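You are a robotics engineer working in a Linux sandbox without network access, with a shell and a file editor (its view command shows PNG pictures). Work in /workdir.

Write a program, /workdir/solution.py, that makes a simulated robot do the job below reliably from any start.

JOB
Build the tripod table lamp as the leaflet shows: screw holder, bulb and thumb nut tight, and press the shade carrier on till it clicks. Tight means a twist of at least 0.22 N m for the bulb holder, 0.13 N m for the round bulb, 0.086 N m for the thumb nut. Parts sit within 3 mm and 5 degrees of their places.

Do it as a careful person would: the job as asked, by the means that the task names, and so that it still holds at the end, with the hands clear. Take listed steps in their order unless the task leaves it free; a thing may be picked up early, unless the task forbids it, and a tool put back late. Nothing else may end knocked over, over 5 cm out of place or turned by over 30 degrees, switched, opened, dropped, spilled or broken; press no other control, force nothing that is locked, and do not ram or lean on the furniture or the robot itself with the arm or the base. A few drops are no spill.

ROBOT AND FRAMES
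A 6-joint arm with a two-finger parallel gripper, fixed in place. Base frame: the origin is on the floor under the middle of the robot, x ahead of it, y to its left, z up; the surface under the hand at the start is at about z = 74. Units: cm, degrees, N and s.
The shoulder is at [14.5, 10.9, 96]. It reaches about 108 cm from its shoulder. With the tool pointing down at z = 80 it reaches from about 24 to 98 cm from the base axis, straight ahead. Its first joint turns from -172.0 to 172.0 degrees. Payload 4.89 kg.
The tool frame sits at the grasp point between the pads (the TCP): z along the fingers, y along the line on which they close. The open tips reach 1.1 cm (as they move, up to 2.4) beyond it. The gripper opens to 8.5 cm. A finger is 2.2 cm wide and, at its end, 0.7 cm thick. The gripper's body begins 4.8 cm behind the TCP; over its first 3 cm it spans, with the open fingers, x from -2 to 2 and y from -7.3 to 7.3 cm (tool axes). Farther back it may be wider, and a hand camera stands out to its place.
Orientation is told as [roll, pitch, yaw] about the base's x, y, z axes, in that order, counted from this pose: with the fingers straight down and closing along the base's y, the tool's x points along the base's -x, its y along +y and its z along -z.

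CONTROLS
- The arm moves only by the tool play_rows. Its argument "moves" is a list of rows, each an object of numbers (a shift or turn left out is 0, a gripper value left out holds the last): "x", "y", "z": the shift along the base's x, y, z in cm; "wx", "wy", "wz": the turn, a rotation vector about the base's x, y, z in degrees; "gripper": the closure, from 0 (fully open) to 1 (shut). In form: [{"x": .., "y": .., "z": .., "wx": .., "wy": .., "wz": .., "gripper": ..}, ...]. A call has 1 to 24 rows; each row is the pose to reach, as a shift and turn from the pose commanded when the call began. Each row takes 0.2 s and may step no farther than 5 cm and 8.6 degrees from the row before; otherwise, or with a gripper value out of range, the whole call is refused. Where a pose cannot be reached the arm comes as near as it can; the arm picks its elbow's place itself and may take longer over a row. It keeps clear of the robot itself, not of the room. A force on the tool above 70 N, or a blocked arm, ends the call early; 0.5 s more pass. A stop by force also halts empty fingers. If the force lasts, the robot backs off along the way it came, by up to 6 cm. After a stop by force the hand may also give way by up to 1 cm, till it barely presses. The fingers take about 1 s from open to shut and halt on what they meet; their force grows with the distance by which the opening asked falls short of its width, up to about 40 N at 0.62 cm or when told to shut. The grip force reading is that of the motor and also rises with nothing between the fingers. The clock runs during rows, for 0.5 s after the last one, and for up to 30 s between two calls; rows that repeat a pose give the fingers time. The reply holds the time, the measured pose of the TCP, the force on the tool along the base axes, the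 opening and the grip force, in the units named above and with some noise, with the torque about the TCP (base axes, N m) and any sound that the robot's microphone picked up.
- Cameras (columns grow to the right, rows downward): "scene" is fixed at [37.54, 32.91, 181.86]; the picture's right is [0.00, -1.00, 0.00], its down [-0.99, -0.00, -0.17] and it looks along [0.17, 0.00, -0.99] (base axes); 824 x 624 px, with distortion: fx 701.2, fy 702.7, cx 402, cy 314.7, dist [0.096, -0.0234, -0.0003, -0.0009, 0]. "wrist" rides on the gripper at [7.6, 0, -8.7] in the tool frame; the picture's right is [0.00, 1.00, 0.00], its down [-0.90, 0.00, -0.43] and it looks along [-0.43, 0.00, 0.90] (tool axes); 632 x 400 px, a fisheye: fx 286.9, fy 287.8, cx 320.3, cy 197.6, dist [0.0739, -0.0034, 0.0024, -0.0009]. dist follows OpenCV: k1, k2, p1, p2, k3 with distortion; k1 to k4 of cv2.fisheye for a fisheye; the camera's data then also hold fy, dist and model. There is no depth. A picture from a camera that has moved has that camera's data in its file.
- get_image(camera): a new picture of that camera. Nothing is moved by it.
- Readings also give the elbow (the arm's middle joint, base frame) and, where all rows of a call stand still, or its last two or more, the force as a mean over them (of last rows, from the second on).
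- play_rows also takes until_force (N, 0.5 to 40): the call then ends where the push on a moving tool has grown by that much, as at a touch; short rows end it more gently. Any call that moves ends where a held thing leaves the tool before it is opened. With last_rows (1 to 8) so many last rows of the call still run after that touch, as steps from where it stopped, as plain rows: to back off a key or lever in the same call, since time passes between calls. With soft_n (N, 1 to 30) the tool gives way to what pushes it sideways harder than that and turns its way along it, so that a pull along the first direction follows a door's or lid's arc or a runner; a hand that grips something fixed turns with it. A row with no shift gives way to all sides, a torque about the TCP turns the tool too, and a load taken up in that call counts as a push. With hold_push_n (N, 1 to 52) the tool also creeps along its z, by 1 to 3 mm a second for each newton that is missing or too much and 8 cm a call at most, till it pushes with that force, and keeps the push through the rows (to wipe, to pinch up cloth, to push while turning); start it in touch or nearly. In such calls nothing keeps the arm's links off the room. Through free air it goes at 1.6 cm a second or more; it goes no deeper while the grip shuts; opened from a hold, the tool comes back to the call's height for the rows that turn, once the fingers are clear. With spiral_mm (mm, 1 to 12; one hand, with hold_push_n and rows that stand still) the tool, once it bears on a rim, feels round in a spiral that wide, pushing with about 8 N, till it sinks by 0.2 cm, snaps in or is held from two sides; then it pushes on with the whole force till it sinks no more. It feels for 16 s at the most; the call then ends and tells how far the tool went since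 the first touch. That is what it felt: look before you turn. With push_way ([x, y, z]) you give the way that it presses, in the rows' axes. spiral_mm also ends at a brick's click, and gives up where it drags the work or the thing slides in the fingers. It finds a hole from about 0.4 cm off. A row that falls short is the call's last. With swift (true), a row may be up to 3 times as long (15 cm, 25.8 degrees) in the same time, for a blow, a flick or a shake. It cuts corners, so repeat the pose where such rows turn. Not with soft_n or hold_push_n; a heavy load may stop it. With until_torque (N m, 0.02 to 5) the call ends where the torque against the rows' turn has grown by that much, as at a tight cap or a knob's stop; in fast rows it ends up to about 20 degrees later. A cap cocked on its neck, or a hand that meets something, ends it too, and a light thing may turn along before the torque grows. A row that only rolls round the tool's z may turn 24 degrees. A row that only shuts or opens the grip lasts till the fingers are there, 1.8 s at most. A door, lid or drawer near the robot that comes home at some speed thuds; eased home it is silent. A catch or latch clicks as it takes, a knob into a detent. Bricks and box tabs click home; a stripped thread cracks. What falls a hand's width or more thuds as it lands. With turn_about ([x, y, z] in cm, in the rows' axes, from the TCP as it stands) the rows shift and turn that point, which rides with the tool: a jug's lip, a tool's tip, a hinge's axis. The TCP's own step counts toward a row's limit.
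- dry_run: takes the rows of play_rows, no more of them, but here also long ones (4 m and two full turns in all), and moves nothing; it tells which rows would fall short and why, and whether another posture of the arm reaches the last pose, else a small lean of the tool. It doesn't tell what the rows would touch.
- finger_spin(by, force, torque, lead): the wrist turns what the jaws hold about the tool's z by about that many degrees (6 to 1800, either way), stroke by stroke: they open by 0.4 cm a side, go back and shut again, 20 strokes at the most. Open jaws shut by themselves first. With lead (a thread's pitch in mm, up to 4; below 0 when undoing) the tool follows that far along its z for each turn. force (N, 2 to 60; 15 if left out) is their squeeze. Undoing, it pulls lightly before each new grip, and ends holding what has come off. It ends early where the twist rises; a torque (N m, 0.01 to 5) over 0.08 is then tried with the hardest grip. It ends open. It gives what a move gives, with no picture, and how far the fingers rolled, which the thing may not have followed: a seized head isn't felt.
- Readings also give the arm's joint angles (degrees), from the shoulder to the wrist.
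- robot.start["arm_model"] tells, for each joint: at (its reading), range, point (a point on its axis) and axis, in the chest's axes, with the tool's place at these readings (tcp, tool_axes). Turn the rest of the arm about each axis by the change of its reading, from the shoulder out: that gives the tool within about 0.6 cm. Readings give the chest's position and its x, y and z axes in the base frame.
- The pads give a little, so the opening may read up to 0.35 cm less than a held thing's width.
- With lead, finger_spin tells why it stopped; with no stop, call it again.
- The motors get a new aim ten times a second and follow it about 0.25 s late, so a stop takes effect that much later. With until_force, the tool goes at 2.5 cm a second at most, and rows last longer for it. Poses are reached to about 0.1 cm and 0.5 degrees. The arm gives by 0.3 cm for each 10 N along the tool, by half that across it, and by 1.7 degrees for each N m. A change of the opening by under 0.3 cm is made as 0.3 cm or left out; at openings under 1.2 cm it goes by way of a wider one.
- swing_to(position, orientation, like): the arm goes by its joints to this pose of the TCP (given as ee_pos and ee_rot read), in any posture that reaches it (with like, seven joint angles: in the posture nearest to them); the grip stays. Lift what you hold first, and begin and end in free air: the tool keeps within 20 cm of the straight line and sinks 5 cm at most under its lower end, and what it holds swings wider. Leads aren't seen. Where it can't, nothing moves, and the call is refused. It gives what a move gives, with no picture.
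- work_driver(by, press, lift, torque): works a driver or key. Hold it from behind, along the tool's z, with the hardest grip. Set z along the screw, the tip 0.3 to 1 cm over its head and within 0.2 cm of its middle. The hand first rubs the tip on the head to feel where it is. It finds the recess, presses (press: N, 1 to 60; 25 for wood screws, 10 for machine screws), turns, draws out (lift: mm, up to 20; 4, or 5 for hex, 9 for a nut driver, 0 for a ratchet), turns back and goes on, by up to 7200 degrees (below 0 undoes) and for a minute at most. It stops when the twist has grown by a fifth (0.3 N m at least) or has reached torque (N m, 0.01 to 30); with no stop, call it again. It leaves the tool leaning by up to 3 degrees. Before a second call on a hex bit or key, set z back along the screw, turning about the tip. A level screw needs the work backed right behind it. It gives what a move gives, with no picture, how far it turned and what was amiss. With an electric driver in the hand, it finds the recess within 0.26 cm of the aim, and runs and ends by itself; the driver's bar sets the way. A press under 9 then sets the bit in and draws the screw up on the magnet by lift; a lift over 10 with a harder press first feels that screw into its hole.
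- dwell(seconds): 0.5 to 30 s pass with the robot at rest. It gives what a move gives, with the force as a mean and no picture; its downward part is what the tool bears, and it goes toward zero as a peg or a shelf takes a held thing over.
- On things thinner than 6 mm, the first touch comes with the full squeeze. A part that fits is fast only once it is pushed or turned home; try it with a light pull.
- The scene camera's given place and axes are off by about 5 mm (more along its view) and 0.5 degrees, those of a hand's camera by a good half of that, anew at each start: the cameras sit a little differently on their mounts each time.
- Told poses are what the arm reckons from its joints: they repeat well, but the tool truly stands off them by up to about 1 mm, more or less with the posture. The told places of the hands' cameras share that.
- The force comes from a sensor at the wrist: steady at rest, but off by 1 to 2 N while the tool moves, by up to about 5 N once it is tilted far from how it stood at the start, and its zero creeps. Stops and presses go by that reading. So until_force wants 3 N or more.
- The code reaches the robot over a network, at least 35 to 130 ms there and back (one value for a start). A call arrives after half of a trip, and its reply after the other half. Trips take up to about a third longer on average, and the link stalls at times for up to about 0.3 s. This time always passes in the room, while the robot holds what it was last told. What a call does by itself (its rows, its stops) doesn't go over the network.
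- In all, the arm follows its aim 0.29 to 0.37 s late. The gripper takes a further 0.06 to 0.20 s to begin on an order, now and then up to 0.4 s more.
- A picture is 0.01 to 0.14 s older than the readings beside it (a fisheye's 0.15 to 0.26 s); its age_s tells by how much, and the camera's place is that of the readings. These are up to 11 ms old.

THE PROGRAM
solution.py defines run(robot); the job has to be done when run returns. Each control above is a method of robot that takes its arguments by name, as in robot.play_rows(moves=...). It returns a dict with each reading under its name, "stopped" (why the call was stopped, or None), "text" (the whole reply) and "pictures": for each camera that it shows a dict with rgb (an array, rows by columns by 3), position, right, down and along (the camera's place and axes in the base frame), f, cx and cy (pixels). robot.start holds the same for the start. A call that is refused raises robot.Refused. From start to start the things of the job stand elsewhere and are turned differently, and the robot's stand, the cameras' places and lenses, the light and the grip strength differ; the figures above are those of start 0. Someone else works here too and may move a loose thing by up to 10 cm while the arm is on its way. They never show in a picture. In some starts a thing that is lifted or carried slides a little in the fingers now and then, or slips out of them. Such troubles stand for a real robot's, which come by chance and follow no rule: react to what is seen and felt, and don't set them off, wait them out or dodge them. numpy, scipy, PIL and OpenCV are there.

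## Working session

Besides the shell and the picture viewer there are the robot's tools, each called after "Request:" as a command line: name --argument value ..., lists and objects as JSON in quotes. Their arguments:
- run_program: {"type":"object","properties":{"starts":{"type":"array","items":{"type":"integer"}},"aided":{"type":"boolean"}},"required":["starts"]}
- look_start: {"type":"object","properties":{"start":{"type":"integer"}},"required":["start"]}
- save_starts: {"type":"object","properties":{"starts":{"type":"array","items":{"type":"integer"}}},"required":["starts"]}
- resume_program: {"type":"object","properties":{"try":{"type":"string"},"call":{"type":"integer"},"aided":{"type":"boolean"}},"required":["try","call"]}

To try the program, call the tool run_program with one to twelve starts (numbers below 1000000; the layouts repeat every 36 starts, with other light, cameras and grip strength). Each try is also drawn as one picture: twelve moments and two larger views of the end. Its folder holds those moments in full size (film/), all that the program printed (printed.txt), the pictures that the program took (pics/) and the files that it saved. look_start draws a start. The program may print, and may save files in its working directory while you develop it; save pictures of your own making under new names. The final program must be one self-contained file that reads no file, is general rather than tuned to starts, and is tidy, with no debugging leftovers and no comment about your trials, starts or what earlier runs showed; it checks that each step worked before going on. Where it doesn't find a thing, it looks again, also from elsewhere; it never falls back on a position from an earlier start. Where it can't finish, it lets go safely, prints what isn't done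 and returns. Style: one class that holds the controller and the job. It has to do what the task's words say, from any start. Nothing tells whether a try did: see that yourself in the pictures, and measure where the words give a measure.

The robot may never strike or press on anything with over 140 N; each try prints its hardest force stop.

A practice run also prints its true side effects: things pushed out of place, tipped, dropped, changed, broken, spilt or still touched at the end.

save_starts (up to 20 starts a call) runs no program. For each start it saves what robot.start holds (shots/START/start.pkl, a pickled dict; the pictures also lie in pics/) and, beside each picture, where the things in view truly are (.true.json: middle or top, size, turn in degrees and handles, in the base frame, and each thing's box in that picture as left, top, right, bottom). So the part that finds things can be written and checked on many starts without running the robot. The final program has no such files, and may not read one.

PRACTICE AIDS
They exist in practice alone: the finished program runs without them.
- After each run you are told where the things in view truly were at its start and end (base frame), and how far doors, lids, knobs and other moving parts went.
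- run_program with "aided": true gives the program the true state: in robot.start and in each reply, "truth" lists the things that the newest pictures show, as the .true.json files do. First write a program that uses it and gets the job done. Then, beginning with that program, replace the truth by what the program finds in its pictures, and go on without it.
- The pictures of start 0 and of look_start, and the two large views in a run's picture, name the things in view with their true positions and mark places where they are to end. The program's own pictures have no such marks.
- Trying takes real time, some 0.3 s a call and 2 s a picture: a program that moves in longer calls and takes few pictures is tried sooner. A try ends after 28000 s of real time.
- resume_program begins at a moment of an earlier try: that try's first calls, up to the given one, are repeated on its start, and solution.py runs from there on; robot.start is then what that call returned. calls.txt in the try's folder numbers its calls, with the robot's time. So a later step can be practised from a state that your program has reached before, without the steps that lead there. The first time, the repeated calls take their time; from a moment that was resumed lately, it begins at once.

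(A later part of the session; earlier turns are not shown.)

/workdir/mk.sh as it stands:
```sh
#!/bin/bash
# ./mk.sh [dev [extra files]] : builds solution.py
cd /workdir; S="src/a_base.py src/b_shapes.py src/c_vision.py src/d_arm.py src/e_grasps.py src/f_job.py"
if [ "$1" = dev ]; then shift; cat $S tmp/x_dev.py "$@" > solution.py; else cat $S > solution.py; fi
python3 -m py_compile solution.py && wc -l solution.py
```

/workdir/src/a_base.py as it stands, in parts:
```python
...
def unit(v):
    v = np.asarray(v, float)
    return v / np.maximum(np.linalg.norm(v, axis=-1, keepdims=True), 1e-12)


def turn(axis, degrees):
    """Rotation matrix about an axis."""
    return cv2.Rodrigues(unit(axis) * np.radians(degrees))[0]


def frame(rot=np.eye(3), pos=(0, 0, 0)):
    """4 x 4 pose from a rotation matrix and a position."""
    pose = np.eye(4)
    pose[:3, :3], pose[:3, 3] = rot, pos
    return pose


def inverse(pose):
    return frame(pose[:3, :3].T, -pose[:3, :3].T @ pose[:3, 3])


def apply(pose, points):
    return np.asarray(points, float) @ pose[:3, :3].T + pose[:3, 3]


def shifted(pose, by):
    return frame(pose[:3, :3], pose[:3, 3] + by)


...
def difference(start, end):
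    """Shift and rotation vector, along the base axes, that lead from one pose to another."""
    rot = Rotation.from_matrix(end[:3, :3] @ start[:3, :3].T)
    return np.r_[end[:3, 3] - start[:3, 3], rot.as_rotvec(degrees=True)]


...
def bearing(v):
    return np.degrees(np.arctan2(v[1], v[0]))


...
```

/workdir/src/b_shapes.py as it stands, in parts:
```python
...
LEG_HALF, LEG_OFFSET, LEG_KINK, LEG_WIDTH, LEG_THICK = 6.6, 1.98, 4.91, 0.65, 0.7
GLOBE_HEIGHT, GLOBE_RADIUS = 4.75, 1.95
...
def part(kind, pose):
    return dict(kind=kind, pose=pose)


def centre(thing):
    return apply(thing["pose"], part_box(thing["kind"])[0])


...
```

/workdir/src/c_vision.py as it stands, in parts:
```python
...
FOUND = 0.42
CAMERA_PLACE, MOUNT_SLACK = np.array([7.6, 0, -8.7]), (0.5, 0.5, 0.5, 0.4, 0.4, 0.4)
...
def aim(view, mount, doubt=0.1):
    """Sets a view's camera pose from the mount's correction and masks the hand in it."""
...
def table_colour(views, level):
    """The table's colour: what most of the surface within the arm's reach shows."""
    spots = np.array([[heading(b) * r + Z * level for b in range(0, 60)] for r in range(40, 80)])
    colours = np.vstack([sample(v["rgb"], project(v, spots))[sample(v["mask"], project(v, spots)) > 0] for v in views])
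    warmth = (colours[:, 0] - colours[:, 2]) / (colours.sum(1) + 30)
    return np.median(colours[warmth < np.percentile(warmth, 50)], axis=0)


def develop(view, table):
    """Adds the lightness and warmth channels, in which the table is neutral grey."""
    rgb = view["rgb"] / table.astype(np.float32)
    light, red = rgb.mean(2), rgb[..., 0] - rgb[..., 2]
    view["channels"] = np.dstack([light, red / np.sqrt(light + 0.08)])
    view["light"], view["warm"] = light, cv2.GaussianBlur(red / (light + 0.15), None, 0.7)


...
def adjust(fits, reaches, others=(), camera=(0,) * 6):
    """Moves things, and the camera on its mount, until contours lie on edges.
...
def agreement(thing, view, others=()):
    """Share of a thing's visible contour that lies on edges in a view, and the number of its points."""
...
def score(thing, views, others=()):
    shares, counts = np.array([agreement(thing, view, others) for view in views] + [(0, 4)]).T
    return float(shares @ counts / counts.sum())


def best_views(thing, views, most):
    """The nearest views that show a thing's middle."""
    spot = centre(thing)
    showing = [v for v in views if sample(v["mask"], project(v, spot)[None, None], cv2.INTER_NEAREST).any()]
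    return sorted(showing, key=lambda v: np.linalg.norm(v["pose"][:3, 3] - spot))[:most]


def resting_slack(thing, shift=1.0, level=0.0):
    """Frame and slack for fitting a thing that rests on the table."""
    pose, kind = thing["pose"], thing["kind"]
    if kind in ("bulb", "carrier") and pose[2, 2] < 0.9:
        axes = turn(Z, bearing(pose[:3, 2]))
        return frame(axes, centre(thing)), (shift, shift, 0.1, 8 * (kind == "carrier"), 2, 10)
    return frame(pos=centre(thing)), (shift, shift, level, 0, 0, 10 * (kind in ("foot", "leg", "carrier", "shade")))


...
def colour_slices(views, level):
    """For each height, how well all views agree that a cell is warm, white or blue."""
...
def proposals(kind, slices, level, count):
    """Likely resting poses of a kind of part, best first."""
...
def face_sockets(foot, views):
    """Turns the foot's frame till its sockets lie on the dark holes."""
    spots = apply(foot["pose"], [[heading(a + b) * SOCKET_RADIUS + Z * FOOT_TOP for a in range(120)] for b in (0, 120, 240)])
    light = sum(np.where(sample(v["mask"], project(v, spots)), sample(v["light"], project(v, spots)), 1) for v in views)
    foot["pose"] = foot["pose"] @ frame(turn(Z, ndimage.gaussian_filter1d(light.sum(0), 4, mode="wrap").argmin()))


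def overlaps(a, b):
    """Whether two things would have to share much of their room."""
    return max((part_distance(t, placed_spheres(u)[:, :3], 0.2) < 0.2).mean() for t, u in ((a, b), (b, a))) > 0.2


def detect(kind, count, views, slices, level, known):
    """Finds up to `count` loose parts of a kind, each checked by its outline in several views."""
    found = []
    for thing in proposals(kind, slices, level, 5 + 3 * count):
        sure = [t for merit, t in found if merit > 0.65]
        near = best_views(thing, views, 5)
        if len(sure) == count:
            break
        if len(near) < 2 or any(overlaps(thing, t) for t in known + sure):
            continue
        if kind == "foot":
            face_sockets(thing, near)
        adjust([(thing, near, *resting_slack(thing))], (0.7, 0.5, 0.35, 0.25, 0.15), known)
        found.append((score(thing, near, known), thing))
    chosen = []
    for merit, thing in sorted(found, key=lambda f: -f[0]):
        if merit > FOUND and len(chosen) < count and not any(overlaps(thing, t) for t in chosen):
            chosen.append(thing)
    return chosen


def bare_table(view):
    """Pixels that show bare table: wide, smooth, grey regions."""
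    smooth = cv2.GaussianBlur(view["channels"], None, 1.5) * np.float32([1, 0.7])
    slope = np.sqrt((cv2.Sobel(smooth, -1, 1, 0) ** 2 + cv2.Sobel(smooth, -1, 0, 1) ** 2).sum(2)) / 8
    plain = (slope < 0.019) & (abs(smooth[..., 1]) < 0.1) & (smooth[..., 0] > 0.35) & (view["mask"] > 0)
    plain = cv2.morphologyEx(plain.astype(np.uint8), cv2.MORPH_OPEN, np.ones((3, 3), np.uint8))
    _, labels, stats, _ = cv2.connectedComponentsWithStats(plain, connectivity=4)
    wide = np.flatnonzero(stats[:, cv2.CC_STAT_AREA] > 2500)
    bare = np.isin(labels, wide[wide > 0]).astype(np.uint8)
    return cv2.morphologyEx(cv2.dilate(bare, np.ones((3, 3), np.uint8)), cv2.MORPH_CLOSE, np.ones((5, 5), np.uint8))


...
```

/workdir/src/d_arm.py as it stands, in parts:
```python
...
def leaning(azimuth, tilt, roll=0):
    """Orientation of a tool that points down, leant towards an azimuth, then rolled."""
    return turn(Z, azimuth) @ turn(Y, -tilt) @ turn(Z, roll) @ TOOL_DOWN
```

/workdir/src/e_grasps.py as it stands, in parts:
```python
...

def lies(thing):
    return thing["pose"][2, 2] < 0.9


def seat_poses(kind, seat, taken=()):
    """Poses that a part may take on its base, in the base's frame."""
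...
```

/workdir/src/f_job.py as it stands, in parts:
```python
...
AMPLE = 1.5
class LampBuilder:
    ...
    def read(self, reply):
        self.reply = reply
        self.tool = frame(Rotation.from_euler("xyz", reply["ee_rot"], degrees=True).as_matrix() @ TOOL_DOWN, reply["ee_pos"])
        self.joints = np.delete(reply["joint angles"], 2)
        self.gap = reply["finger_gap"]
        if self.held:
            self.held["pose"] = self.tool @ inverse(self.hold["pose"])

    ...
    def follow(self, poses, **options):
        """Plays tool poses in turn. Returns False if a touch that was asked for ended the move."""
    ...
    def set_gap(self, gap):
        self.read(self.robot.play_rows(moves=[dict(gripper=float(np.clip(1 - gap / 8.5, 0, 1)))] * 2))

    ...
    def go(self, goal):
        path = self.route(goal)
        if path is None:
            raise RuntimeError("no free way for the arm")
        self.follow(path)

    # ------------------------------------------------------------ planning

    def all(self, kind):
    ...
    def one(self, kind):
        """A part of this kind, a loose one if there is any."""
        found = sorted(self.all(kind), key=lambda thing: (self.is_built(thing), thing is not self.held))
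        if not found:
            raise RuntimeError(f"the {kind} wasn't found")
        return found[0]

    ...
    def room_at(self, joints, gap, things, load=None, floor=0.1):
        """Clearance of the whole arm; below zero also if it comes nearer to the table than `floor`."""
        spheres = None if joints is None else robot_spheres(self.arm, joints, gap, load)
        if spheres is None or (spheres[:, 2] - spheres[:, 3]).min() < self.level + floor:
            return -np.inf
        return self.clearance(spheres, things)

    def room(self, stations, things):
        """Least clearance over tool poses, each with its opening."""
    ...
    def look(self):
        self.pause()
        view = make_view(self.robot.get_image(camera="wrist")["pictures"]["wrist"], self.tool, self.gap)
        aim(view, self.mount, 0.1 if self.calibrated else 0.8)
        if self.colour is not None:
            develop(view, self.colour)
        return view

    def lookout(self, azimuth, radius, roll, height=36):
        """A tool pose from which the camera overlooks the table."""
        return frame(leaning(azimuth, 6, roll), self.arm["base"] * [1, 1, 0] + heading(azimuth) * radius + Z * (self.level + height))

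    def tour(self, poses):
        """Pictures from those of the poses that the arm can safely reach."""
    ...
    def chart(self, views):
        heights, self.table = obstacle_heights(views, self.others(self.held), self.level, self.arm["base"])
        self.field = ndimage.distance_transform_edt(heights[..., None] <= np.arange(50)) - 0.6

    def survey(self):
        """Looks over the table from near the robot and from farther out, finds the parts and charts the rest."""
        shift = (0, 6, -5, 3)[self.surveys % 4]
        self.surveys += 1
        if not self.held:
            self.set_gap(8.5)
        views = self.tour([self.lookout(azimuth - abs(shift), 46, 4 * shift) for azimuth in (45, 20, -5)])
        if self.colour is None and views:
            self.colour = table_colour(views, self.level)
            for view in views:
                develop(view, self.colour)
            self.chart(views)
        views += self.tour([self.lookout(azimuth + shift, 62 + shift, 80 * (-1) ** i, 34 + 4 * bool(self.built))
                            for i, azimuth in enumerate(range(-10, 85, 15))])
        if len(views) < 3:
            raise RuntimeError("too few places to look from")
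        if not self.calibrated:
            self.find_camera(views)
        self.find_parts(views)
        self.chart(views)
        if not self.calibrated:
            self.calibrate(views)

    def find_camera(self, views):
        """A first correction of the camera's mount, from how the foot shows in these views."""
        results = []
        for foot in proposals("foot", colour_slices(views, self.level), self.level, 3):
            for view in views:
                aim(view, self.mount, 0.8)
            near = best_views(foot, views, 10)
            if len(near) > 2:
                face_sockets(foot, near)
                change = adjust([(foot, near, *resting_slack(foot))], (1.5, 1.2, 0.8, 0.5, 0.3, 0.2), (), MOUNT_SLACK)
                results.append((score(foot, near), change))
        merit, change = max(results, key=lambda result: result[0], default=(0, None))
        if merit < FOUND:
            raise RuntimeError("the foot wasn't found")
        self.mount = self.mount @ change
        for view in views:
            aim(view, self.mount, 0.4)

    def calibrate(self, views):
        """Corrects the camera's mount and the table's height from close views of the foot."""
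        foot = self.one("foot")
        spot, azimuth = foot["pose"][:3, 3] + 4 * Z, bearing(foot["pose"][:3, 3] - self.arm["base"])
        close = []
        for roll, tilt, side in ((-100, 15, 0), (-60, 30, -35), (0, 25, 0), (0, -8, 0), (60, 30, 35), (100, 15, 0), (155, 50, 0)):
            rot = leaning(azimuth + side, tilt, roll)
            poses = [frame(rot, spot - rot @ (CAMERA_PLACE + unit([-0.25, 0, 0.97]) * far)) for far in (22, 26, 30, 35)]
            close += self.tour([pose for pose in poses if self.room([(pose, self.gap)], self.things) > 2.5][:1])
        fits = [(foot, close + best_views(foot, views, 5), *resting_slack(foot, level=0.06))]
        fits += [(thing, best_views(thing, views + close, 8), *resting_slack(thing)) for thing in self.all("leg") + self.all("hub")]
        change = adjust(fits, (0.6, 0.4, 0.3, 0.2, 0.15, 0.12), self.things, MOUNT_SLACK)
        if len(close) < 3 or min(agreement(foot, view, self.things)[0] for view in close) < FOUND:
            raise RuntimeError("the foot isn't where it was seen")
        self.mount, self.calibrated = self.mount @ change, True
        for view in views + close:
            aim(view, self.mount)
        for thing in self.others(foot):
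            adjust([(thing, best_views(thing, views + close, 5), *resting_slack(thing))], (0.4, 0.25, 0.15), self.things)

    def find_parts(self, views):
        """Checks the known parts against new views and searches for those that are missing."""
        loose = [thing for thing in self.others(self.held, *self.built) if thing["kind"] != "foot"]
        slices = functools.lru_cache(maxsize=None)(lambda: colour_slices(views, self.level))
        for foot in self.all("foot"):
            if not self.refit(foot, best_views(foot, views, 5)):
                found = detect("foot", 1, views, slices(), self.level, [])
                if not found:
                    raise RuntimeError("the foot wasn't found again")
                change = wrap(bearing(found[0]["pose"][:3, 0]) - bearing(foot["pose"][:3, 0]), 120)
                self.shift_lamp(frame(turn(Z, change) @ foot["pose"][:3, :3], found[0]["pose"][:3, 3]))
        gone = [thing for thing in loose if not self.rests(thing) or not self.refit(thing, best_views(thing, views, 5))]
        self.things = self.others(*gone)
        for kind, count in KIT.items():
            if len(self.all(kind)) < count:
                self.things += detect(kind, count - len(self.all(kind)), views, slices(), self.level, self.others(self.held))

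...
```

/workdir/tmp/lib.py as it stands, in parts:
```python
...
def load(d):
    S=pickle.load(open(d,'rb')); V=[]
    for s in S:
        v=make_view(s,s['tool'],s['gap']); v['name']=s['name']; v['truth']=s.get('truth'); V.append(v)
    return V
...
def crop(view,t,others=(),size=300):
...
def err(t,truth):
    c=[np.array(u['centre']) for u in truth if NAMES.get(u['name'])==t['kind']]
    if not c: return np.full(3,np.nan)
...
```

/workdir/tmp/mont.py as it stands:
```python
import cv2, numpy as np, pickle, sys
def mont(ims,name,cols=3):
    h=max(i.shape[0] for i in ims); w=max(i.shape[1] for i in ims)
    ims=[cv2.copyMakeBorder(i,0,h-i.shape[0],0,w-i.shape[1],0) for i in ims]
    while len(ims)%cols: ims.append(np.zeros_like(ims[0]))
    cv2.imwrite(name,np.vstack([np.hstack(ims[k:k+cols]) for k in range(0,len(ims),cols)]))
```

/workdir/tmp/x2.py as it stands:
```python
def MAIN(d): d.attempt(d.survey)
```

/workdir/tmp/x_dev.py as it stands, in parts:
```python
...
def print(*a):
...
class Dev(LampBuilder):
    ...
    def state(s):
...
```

```bash
cd /workdir && cat > tmp/t_cal.py <<'E'
exec(open('tmp/lib.py').read())
np.set_printoptions(precision=2,suppress=True,linewidth=170)
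for d in sys.argv[1:]:
    V=load(f'runs/{d}/shots.pkl'); S=pickle.load(open(f'runs/{d}/state.pkl','rb'))
    truth=[u for v in V[-7:]+V[:10] for u in v['truth']]
    for v in V: aim(v,S['mount']); develop(v,S['colour'])
    T=S['things']; print(d,len(V),'mount',difference(frame(),S['mount']))
    E=np.array([err(t,truth) for t in T]); print(' err',E[:,:2].T)
    t0=time.time()
    fits=[(t,best_views(t,V,20),*resting_slack(t,level=0.06*(t['kind']=='foot'))) for t in T if t['kind'] in('foot','leg','hub','stand','holder')]
    ch=adjust(fits,(0.4,0.3,0.2,0.15,0.12,0.12),T,MOUNT_SLACK); m=S['mount']@ch
    print(' all views',difference(frame(),m),'%.0fs'%(time.time()-t0)); E=np.array([err(f[0],truth) for f in fits]); print(' err',E[:,:2].T)
    for f in fits: f[0]['pose']=shifted(f[0]['pose'],-err(f[0],truth)*[1,1,0])
    fits=[(f[0],f[1],f[2],(.03,.03,0,0,0,f[3][5])) for f in fits]
    for v in V: aim(v,m)
    ch=adjust(fits,(0.5,0.4,0.3,0.2,0.15,0.12),T,MOUNT_SLACK); m=m@ch
    print(' truth',difference(frame(),m))
    for v in V:
        aim(v,m); ff=[(dict(f[0]),[v],f[2],(0,)*6) for f in fits if any(v is w for w in f[1])]
        if len(ff)>2:
            old=v['pose']; adjust(ff,(0.4,0.3,0.2,0.15),T,(.3,.3,.3,.3,.3,.3))
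            c=np.mean([centre(f[0]) for f in ff],0)
            print('   ',v['name'],len(ff),'cam',difference(old,v['pose']),'at things',apply(v['pose']@inverse(old),c)-c, 'tool',v['tool'][:3,3].round())
E
python3 tmp/t_cal.py 030_start4 030_start2
```

```text
030_start4 15 mount [ 0.15 -0.06  0.06  0.17 -0.04  0.42]
 err [[ 0.25  0.41  0.29  0.29  0.3   0.17  0.3   0.28  0.21  0.29  0.46]
 [-0.06  0.03 -0.18 -0.31 -0.31 -0.06 -0.06 -0.19 -0.18 -0.01 -0.  ]]
 all views [ 0.14 -0.07  0.04  0.12 -0.02  0.5 ] 3s
 err [[ 0.25  0.32  0.28  0.28  0.19  0.26  0.2 ]
 [-0.07 -0.18 -0.28 -0.31 -0.08 -0.06 -0.15]]
 truth [ 0.14 -0.05  0.05  0.17  0.01  0.6 ]
    0 6 cam [0. 0. 0. 0. 0. 0.] at things [0. 0. 0.] tool [ 39.  33. 110.]
    1 7 cam [0. 0. 0. 0. 0. 0.] at things [-0.  0.  0.] tool [ 49.  16. 110.]
    2 7 cam [0. 0. 0. 0. 0. 0.] at things [ 0. -0.  0.] tool [ 52.  -4. 110.]
    3 7 cam [0. 0. 0. 0. 0. 0.] at things [ 0. -0.  0.] tool [ 67. -11. 108.]
    4 6 cam [0. 0. 0. 0. 0. 0.] at things [0. 0. 0.] tool [ 68.   5. 108.]
    6 5 cam [0. 0. 0. 0. 0. 0.] at things [-0. -0.  0.] tool [ 57.  36. 108.]
    8 6 cam [0. 0. 0. 0. 0. 0.] at things [ 0. -0.  0.] tool [66. 16. 94.]
    9 5 cam [0. 0. 0. 0. 0. 0.] at things [ 0. -0.  0.] tool [62. 20. 92.]
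    10 3 cam [0. 0. 0. 0. 0. 0.] at things [-0.  0.  0.] tool [67. 17. 90.]
    11 4 cam [0. 0. 0. 0. 0. 0.] at things [-0. -0.  0.] tool [73. 19. 98.]
    12 3 cam [0. 0. 0. 0. 0. 0.] at things [ 0. -0. -0.] tool [64. 13. 93.]
    13 3 cam [0. 0. 0. 0. 0. 0.] at things [ 0.  0. -0.] tool [65. 18. 94.]
    14 4 cam [0. 0. 0. 0. 0. 0.] at things [ 0. -0.  0.] tool [59. 16. 85.]
030_start2 16 mount [-0.05  0.14  0.18  0.05  0.26  0.08]
 err [[-0.12 -0.1  -0.18 -0.16 -0.15 -0.09 -0.12 -0.19 -0.16 -0.16 -0.1 ]
 [ 0.03  0.06  0.08 -0.    0.    0.01  0.08  0.1   0.1   0.02  0.08]]
 all views [-0.03  0.14  0.19  0.05  0.24  0.03] 1s
 err [[-0.12 -0.16 -0.17 -0.15 -0.15 -0.12 -0.15]
 [ 0.03  0.09  0.05 -0.01 -0.    0.08  0.09]]
 truth [-0.03  0.13  0.19  0.03  0.23  0.01]
    0 6 cam [0. 0. 0. 0. 0. 0.] at things [ 0.  0. -0.] tool [ 39.  32. 110.]
    1 7 cam [0. 0. 0. 0. 0. 0.] at things [ 0.  0. -0.] tool [ 49.  16. 110.]
    2 7 cam [0. 0. 0. 0. 0. 0.] at things [0. 0. 0.] tool [ 52.  -4. 110.]
    3 5 cam [0. 0. 0. 0. 0. 0.] at things [-0. -0.  0.] tool [ 67. -11. 108.]
    4 5 cam [0. 0. 0. 0. 0. 0.] at things [0. 0. 0.] tool [ 68.   5. 108.]
    5 5 cam [0. 0. 0. 0. 0. 0.] at things [-0. -0.  0.] tool [ 64.  21. 108.]
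    6 7 cam [0. 0. 0. 0. 0. 0.] at things [0. 0. 0.] tool [ 57.  36. 108.]
    8 3 cam [0. 0. 0. 0. 0. 0.] at things [-0.  0.  0.] tool [ 32.  56. 108.]
    9 6 cam [0. 0. 0. 0. 0. 0.] at things [ 0. -0.  0.] tool [58. 34. 94.]
    10 5 cam [0. 0. 0. 0. 0. 0.] at things [0. 0. 0.] tool [53. 37. 93.]
    11 4 cam [0. 0. 0. 0. 0. 0.] at things [-0. -0.  0.] tool [58. 35. 90.]
    12 5 cam [0. 0. 0. 0. 0. 0.] at things [0. 0. 0.] tool [64. 40. 90.]
    14 3 cam [0. 0. 0. 0. 0. 0.] at things [0. 0. 0.] tool [57. 36. 94.]
    15 4 cam [0. 0. 0. 0. 0. 0.] at things [ 0. -0.  0.] tool [52. 32. 85.]
```

```bash
cd /workdir && cat > tmp/t_crop.py <<'E'
exec(open('tmp/lib.py').read())
ims=[]
for a in sys.argv[1:]:
    d,i=a.split(':')
    V=load(f'runs/{d}/shots.pkl'); S=pickle.load(open(f'runs/{d}/state.pkl','rb'))
    for v in V: aim(v,S['mount']); develop(v,S['colour'])
    T=S['things']; t=T[int(i)]; B=best_views(t,V,6)
    ims+=[crop(v,t,T) for v in B]+[np.zeros((300,300,3),np.uint8)]*(6-len(B))
mont(ims,'tmp/m.png',6)
E
python3 tmp/t_crop.py 030_start3:7 030_start8:4 030_start4:7
```

```text
(no output)
```

View /workdir/tmp/m.png

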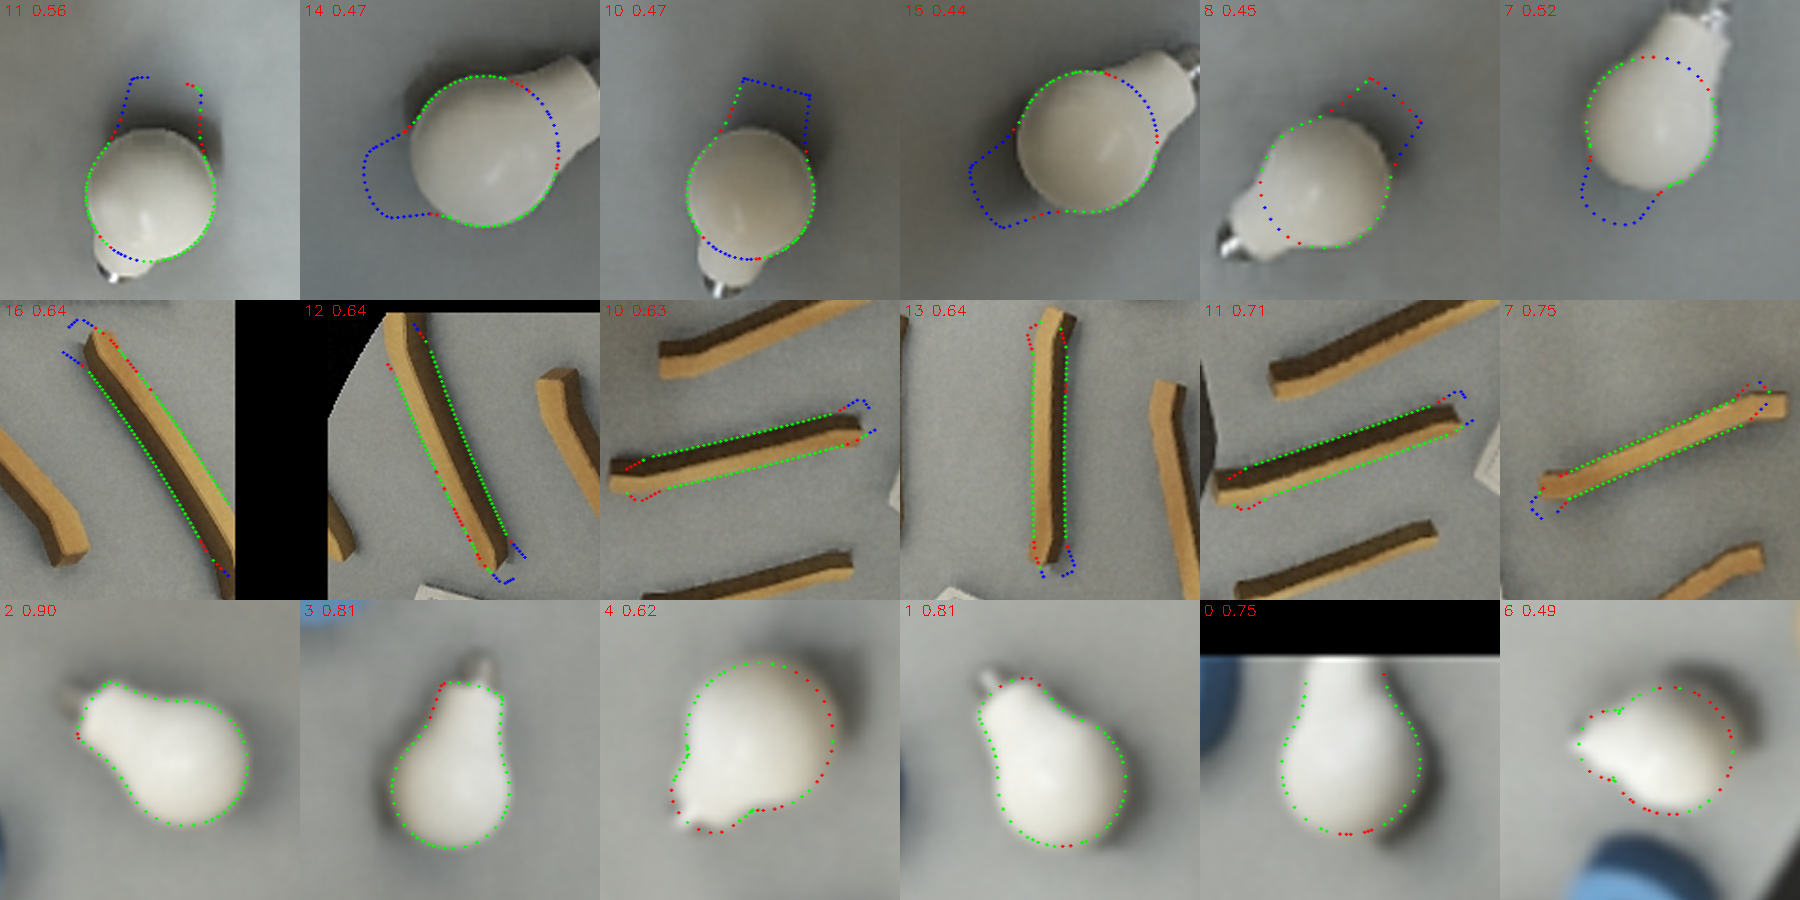

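View /workdir/tmp/leaf.png

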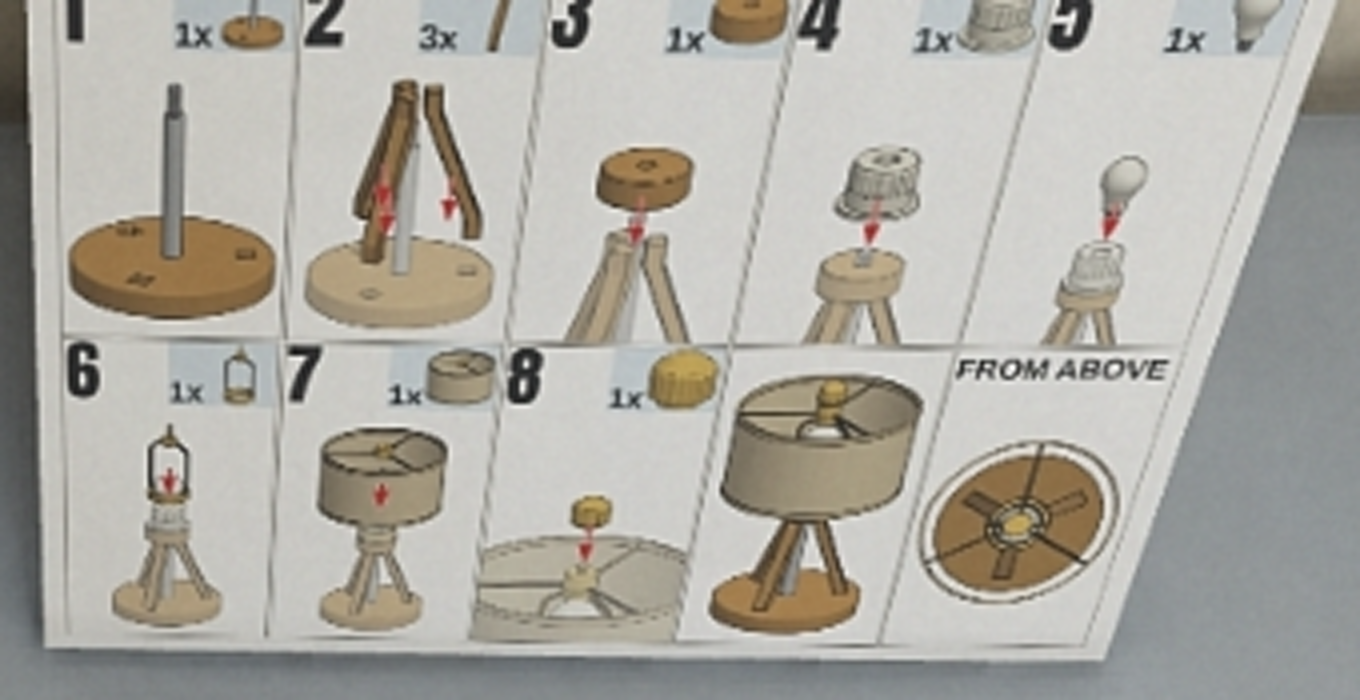

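```bash
cd /workdir && python3 - <<'E'
p='src/c_vision.py'; s=open(p).read()
old=s[s.index('def detect('):s.index('def bare_table(')]
new='''def lookalikes(thing):
    """Other resting poses that show nearly the same outline."""
    kind, pose = thing["kind"], thing["pose"]
    if kind == "leg":
        along = unit([LEG_OFFSET, 0, -LEG_KINK])
        return [pose @ frame(turn(along, flip), along * slide) for flip in (0, 180) for slide in (-0.9, 0, 0.9)]
    if kind == "bulb" and lies(thing):
        globe = frame(pos=apply(pose, Z * GLOBE_HEIGHT))
        return [globe @ frame(turn(Z, yaw)) @ inverse(globe) @ pose for yaw in range(30, 360, 30)]
    if kind == "carrier" and lies(thing):
        return [pose @ frame(turn(Z, roll)) for roll in (28, -28)]
    return []


def tried(thing, views, known):
    """Fits a proposed part to the views that show it best; returns its score and the part."""
    near = best_views(thing, views, 5)
    if len(near) < 2:
        return 0.0, thing
    if thing["kind"] == "foot":
        face_sockets(thing, near)
    adjust([(thing, near, *resting_slack(thing))], (0.7, 0.5, 0.35, 0.25, 0.15), known)
    return score(thing, near, known), thing


def detect(kind, count, views, slices, level, known):
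    """Finds up to `count` loose parts of a kind, each checked by its outline in several views."""
    found = []
    for thing in proposals(kind, slices, level, 5 + 3 * count):
        sure = [t for merit, t in found if merit > 0.7]
        if len(sure) < count and not any(overlaps(thing, t) for t in known + sure):
            found.append(tried(thing, views, known))
    chosen = []
    for merit, thing in sorted(found, key=lambda f: -f[0]):
        if merit > 0.75 * FOUND and len(chosen) < count and not any(overlaps(thing, t) for t in known + chosen):
            rivals = [tried(part(kind, pose), views, known) for pose in lookalikes(thing)]
            merit, thing = max([(merit, thing)] + rivals, key=lambda f: f[0])
            chosen += [thing] * (merit > FOUND)
    return chosen


'''
s=s.replace(old,new)
s=s.replace('if kind in ("bulb", "carrier") and pose[2, 2] < 0.9:','if kind in ("bulb", "carrier") and lies(thing):')
open(p,'w').write(s)
p='src/e_grasps.py'; s=open(p).read()
s=s.replace('''def lies(thing):
    return thing["pose"][2, 2] < 0.9


''','')
open(p,'w').write(s)
p='src/b_shapes.py'; s=open(p).read()
s=s.replace('''def centre(thing):''','''def lies(thing):
    return thing["pose"][2, 2] < 0.9


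def centre(thing):''')
open(p,'w').write(s)

p='src/f_job.py'; s=open(p).read()
old=s[s.index('    def survey(self):'):s.index('    def find_camera(')]
new='''    def survey(self):
        """Looks over the table from near the robot and from farther out, finds the parts and charts the rest."""
        shift = (0, 6, -5, 3)[self.surveys % 4]
        self.surveys += 1
        views = self.tour([self.lookout(azimuth - abs(shift), 46, 4 * shift) for azimuth in (70, 45, 20, -5)])
        if self.colour is None and views:
            self.colour = table_colour(views, self.level)
            for view in views:
                develop(view, self.colour)
            self.chart(views)
        views += self.tour([self.lookout(azimuth + shift, 62 + shift, 80 * (-1) ** i, 34 + 4 * bool(self.built))
                            for i, azimuth in enumerate(range(-10, 101, 12))])
        if len(views) < 3:
            raise RuntimeError("too few places to look from")
        if not self.calibrated:
            self.find_camera(views)
            self.chart(views)
            views += self.calibrate(views)
        self.find_parts(views)
        self.chart(views)

'''
s=s.replace(old,new)
old=s[s.index('    def find_camera('):s.index('    def find_parts(')]
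new='''    def find_camera(self, views):
        """A first correction of the camera's mount from how the foot shows; finds the tall parts with it."""
        results = []
        for foot in proposals("foot", colour_slices(views, self.level), self.level, 4):
            for view in views:
                aim(view, self.mount, 0.8)
            near = best_views(foot, views, 10)
            if len(near) > 2:
                face_sockets(foot, near)
                change = adjust([(foot, near, *resting_slack(foot))], (1.5, 1.2, 0.8, 0.5, 0.3, 0.2), (), MOUNT_SLACK)
                results.append((score(foot, near), change, foot))
        merit, change, foot = max(results, key=lambda result: result[0], default=(0, None, None))
        if merit < FOUND:
            raise RuntimeError("the foot wasn't found")
        self.mount = self.mount @ change
        for view in views:
            aim(view, self.mount, 0.4)
        self.things = [foot] + detect("shade", 1, views, colour_slices(views, self.level), self.level, [foot])

    def calibrate(self, views):
        """Corrects the camera's mount from close views of the foot, and returns those."""
        foot = self.one("foot")
        spot, azimuth = foot["pose"][:3, 3] + 4 * Z, bearing(foot["pose"][:3, 3] - self.arm["base"])
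        close = []
        for roll, tilt, side in ((-100, 15, 0), (-60, 30, -35), (0, 25, 0), (0, -8, 0), (60, 30, 35), (100, 15, 0), (155, 50, 0)):
            rot = leaning(azimuth + side, tilt, roll)
            poses = [frame(rot, spot - rot @ (CAMERA_PLACE + unit([-0.25, 0, 0.97]) * far)) for far in (22, 26, 30, 35)]
            close += self.tour([pose for pose in poses if self.room([(pose, self.gap)], self.things) > 2.5][:1])
        fit = (foot, close + best_views(foot, views, 6), *resting_slack(foot, level=0.06))
        change = adjust([fit], (0.6, 0.4, 0.3, 0.2, 0.15, 0.12), self.things, MOUNT_SLACK)
        shares = [agreement(foot, view, self.things) for view in close]
        if len(close) < 3 or any(share < FOUND and count > 30 for share, count in shares):
            raise RuntimeError("the foot isn't where it was seen")
        self.mount, self.calibrated = self.mount @ change, True
        for view in views + close:
            aim(view, self.mount)
        return close

'''
s=s.replace(old,new)
s=s.replace('''                self.follow(path)
                views.append(self.look())''','''                self.follow(path)
                if not self.held and self.gap < 8 and self.room_at(self.joints, 8.5, self.things) > AMPLE:
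                    self.set_gap(8.5)
                views.append(self.look())''')
open(p,'w').write(s)
E
./mk.sh dev tmp/x2.py
```

```text
1671 solution.py
```

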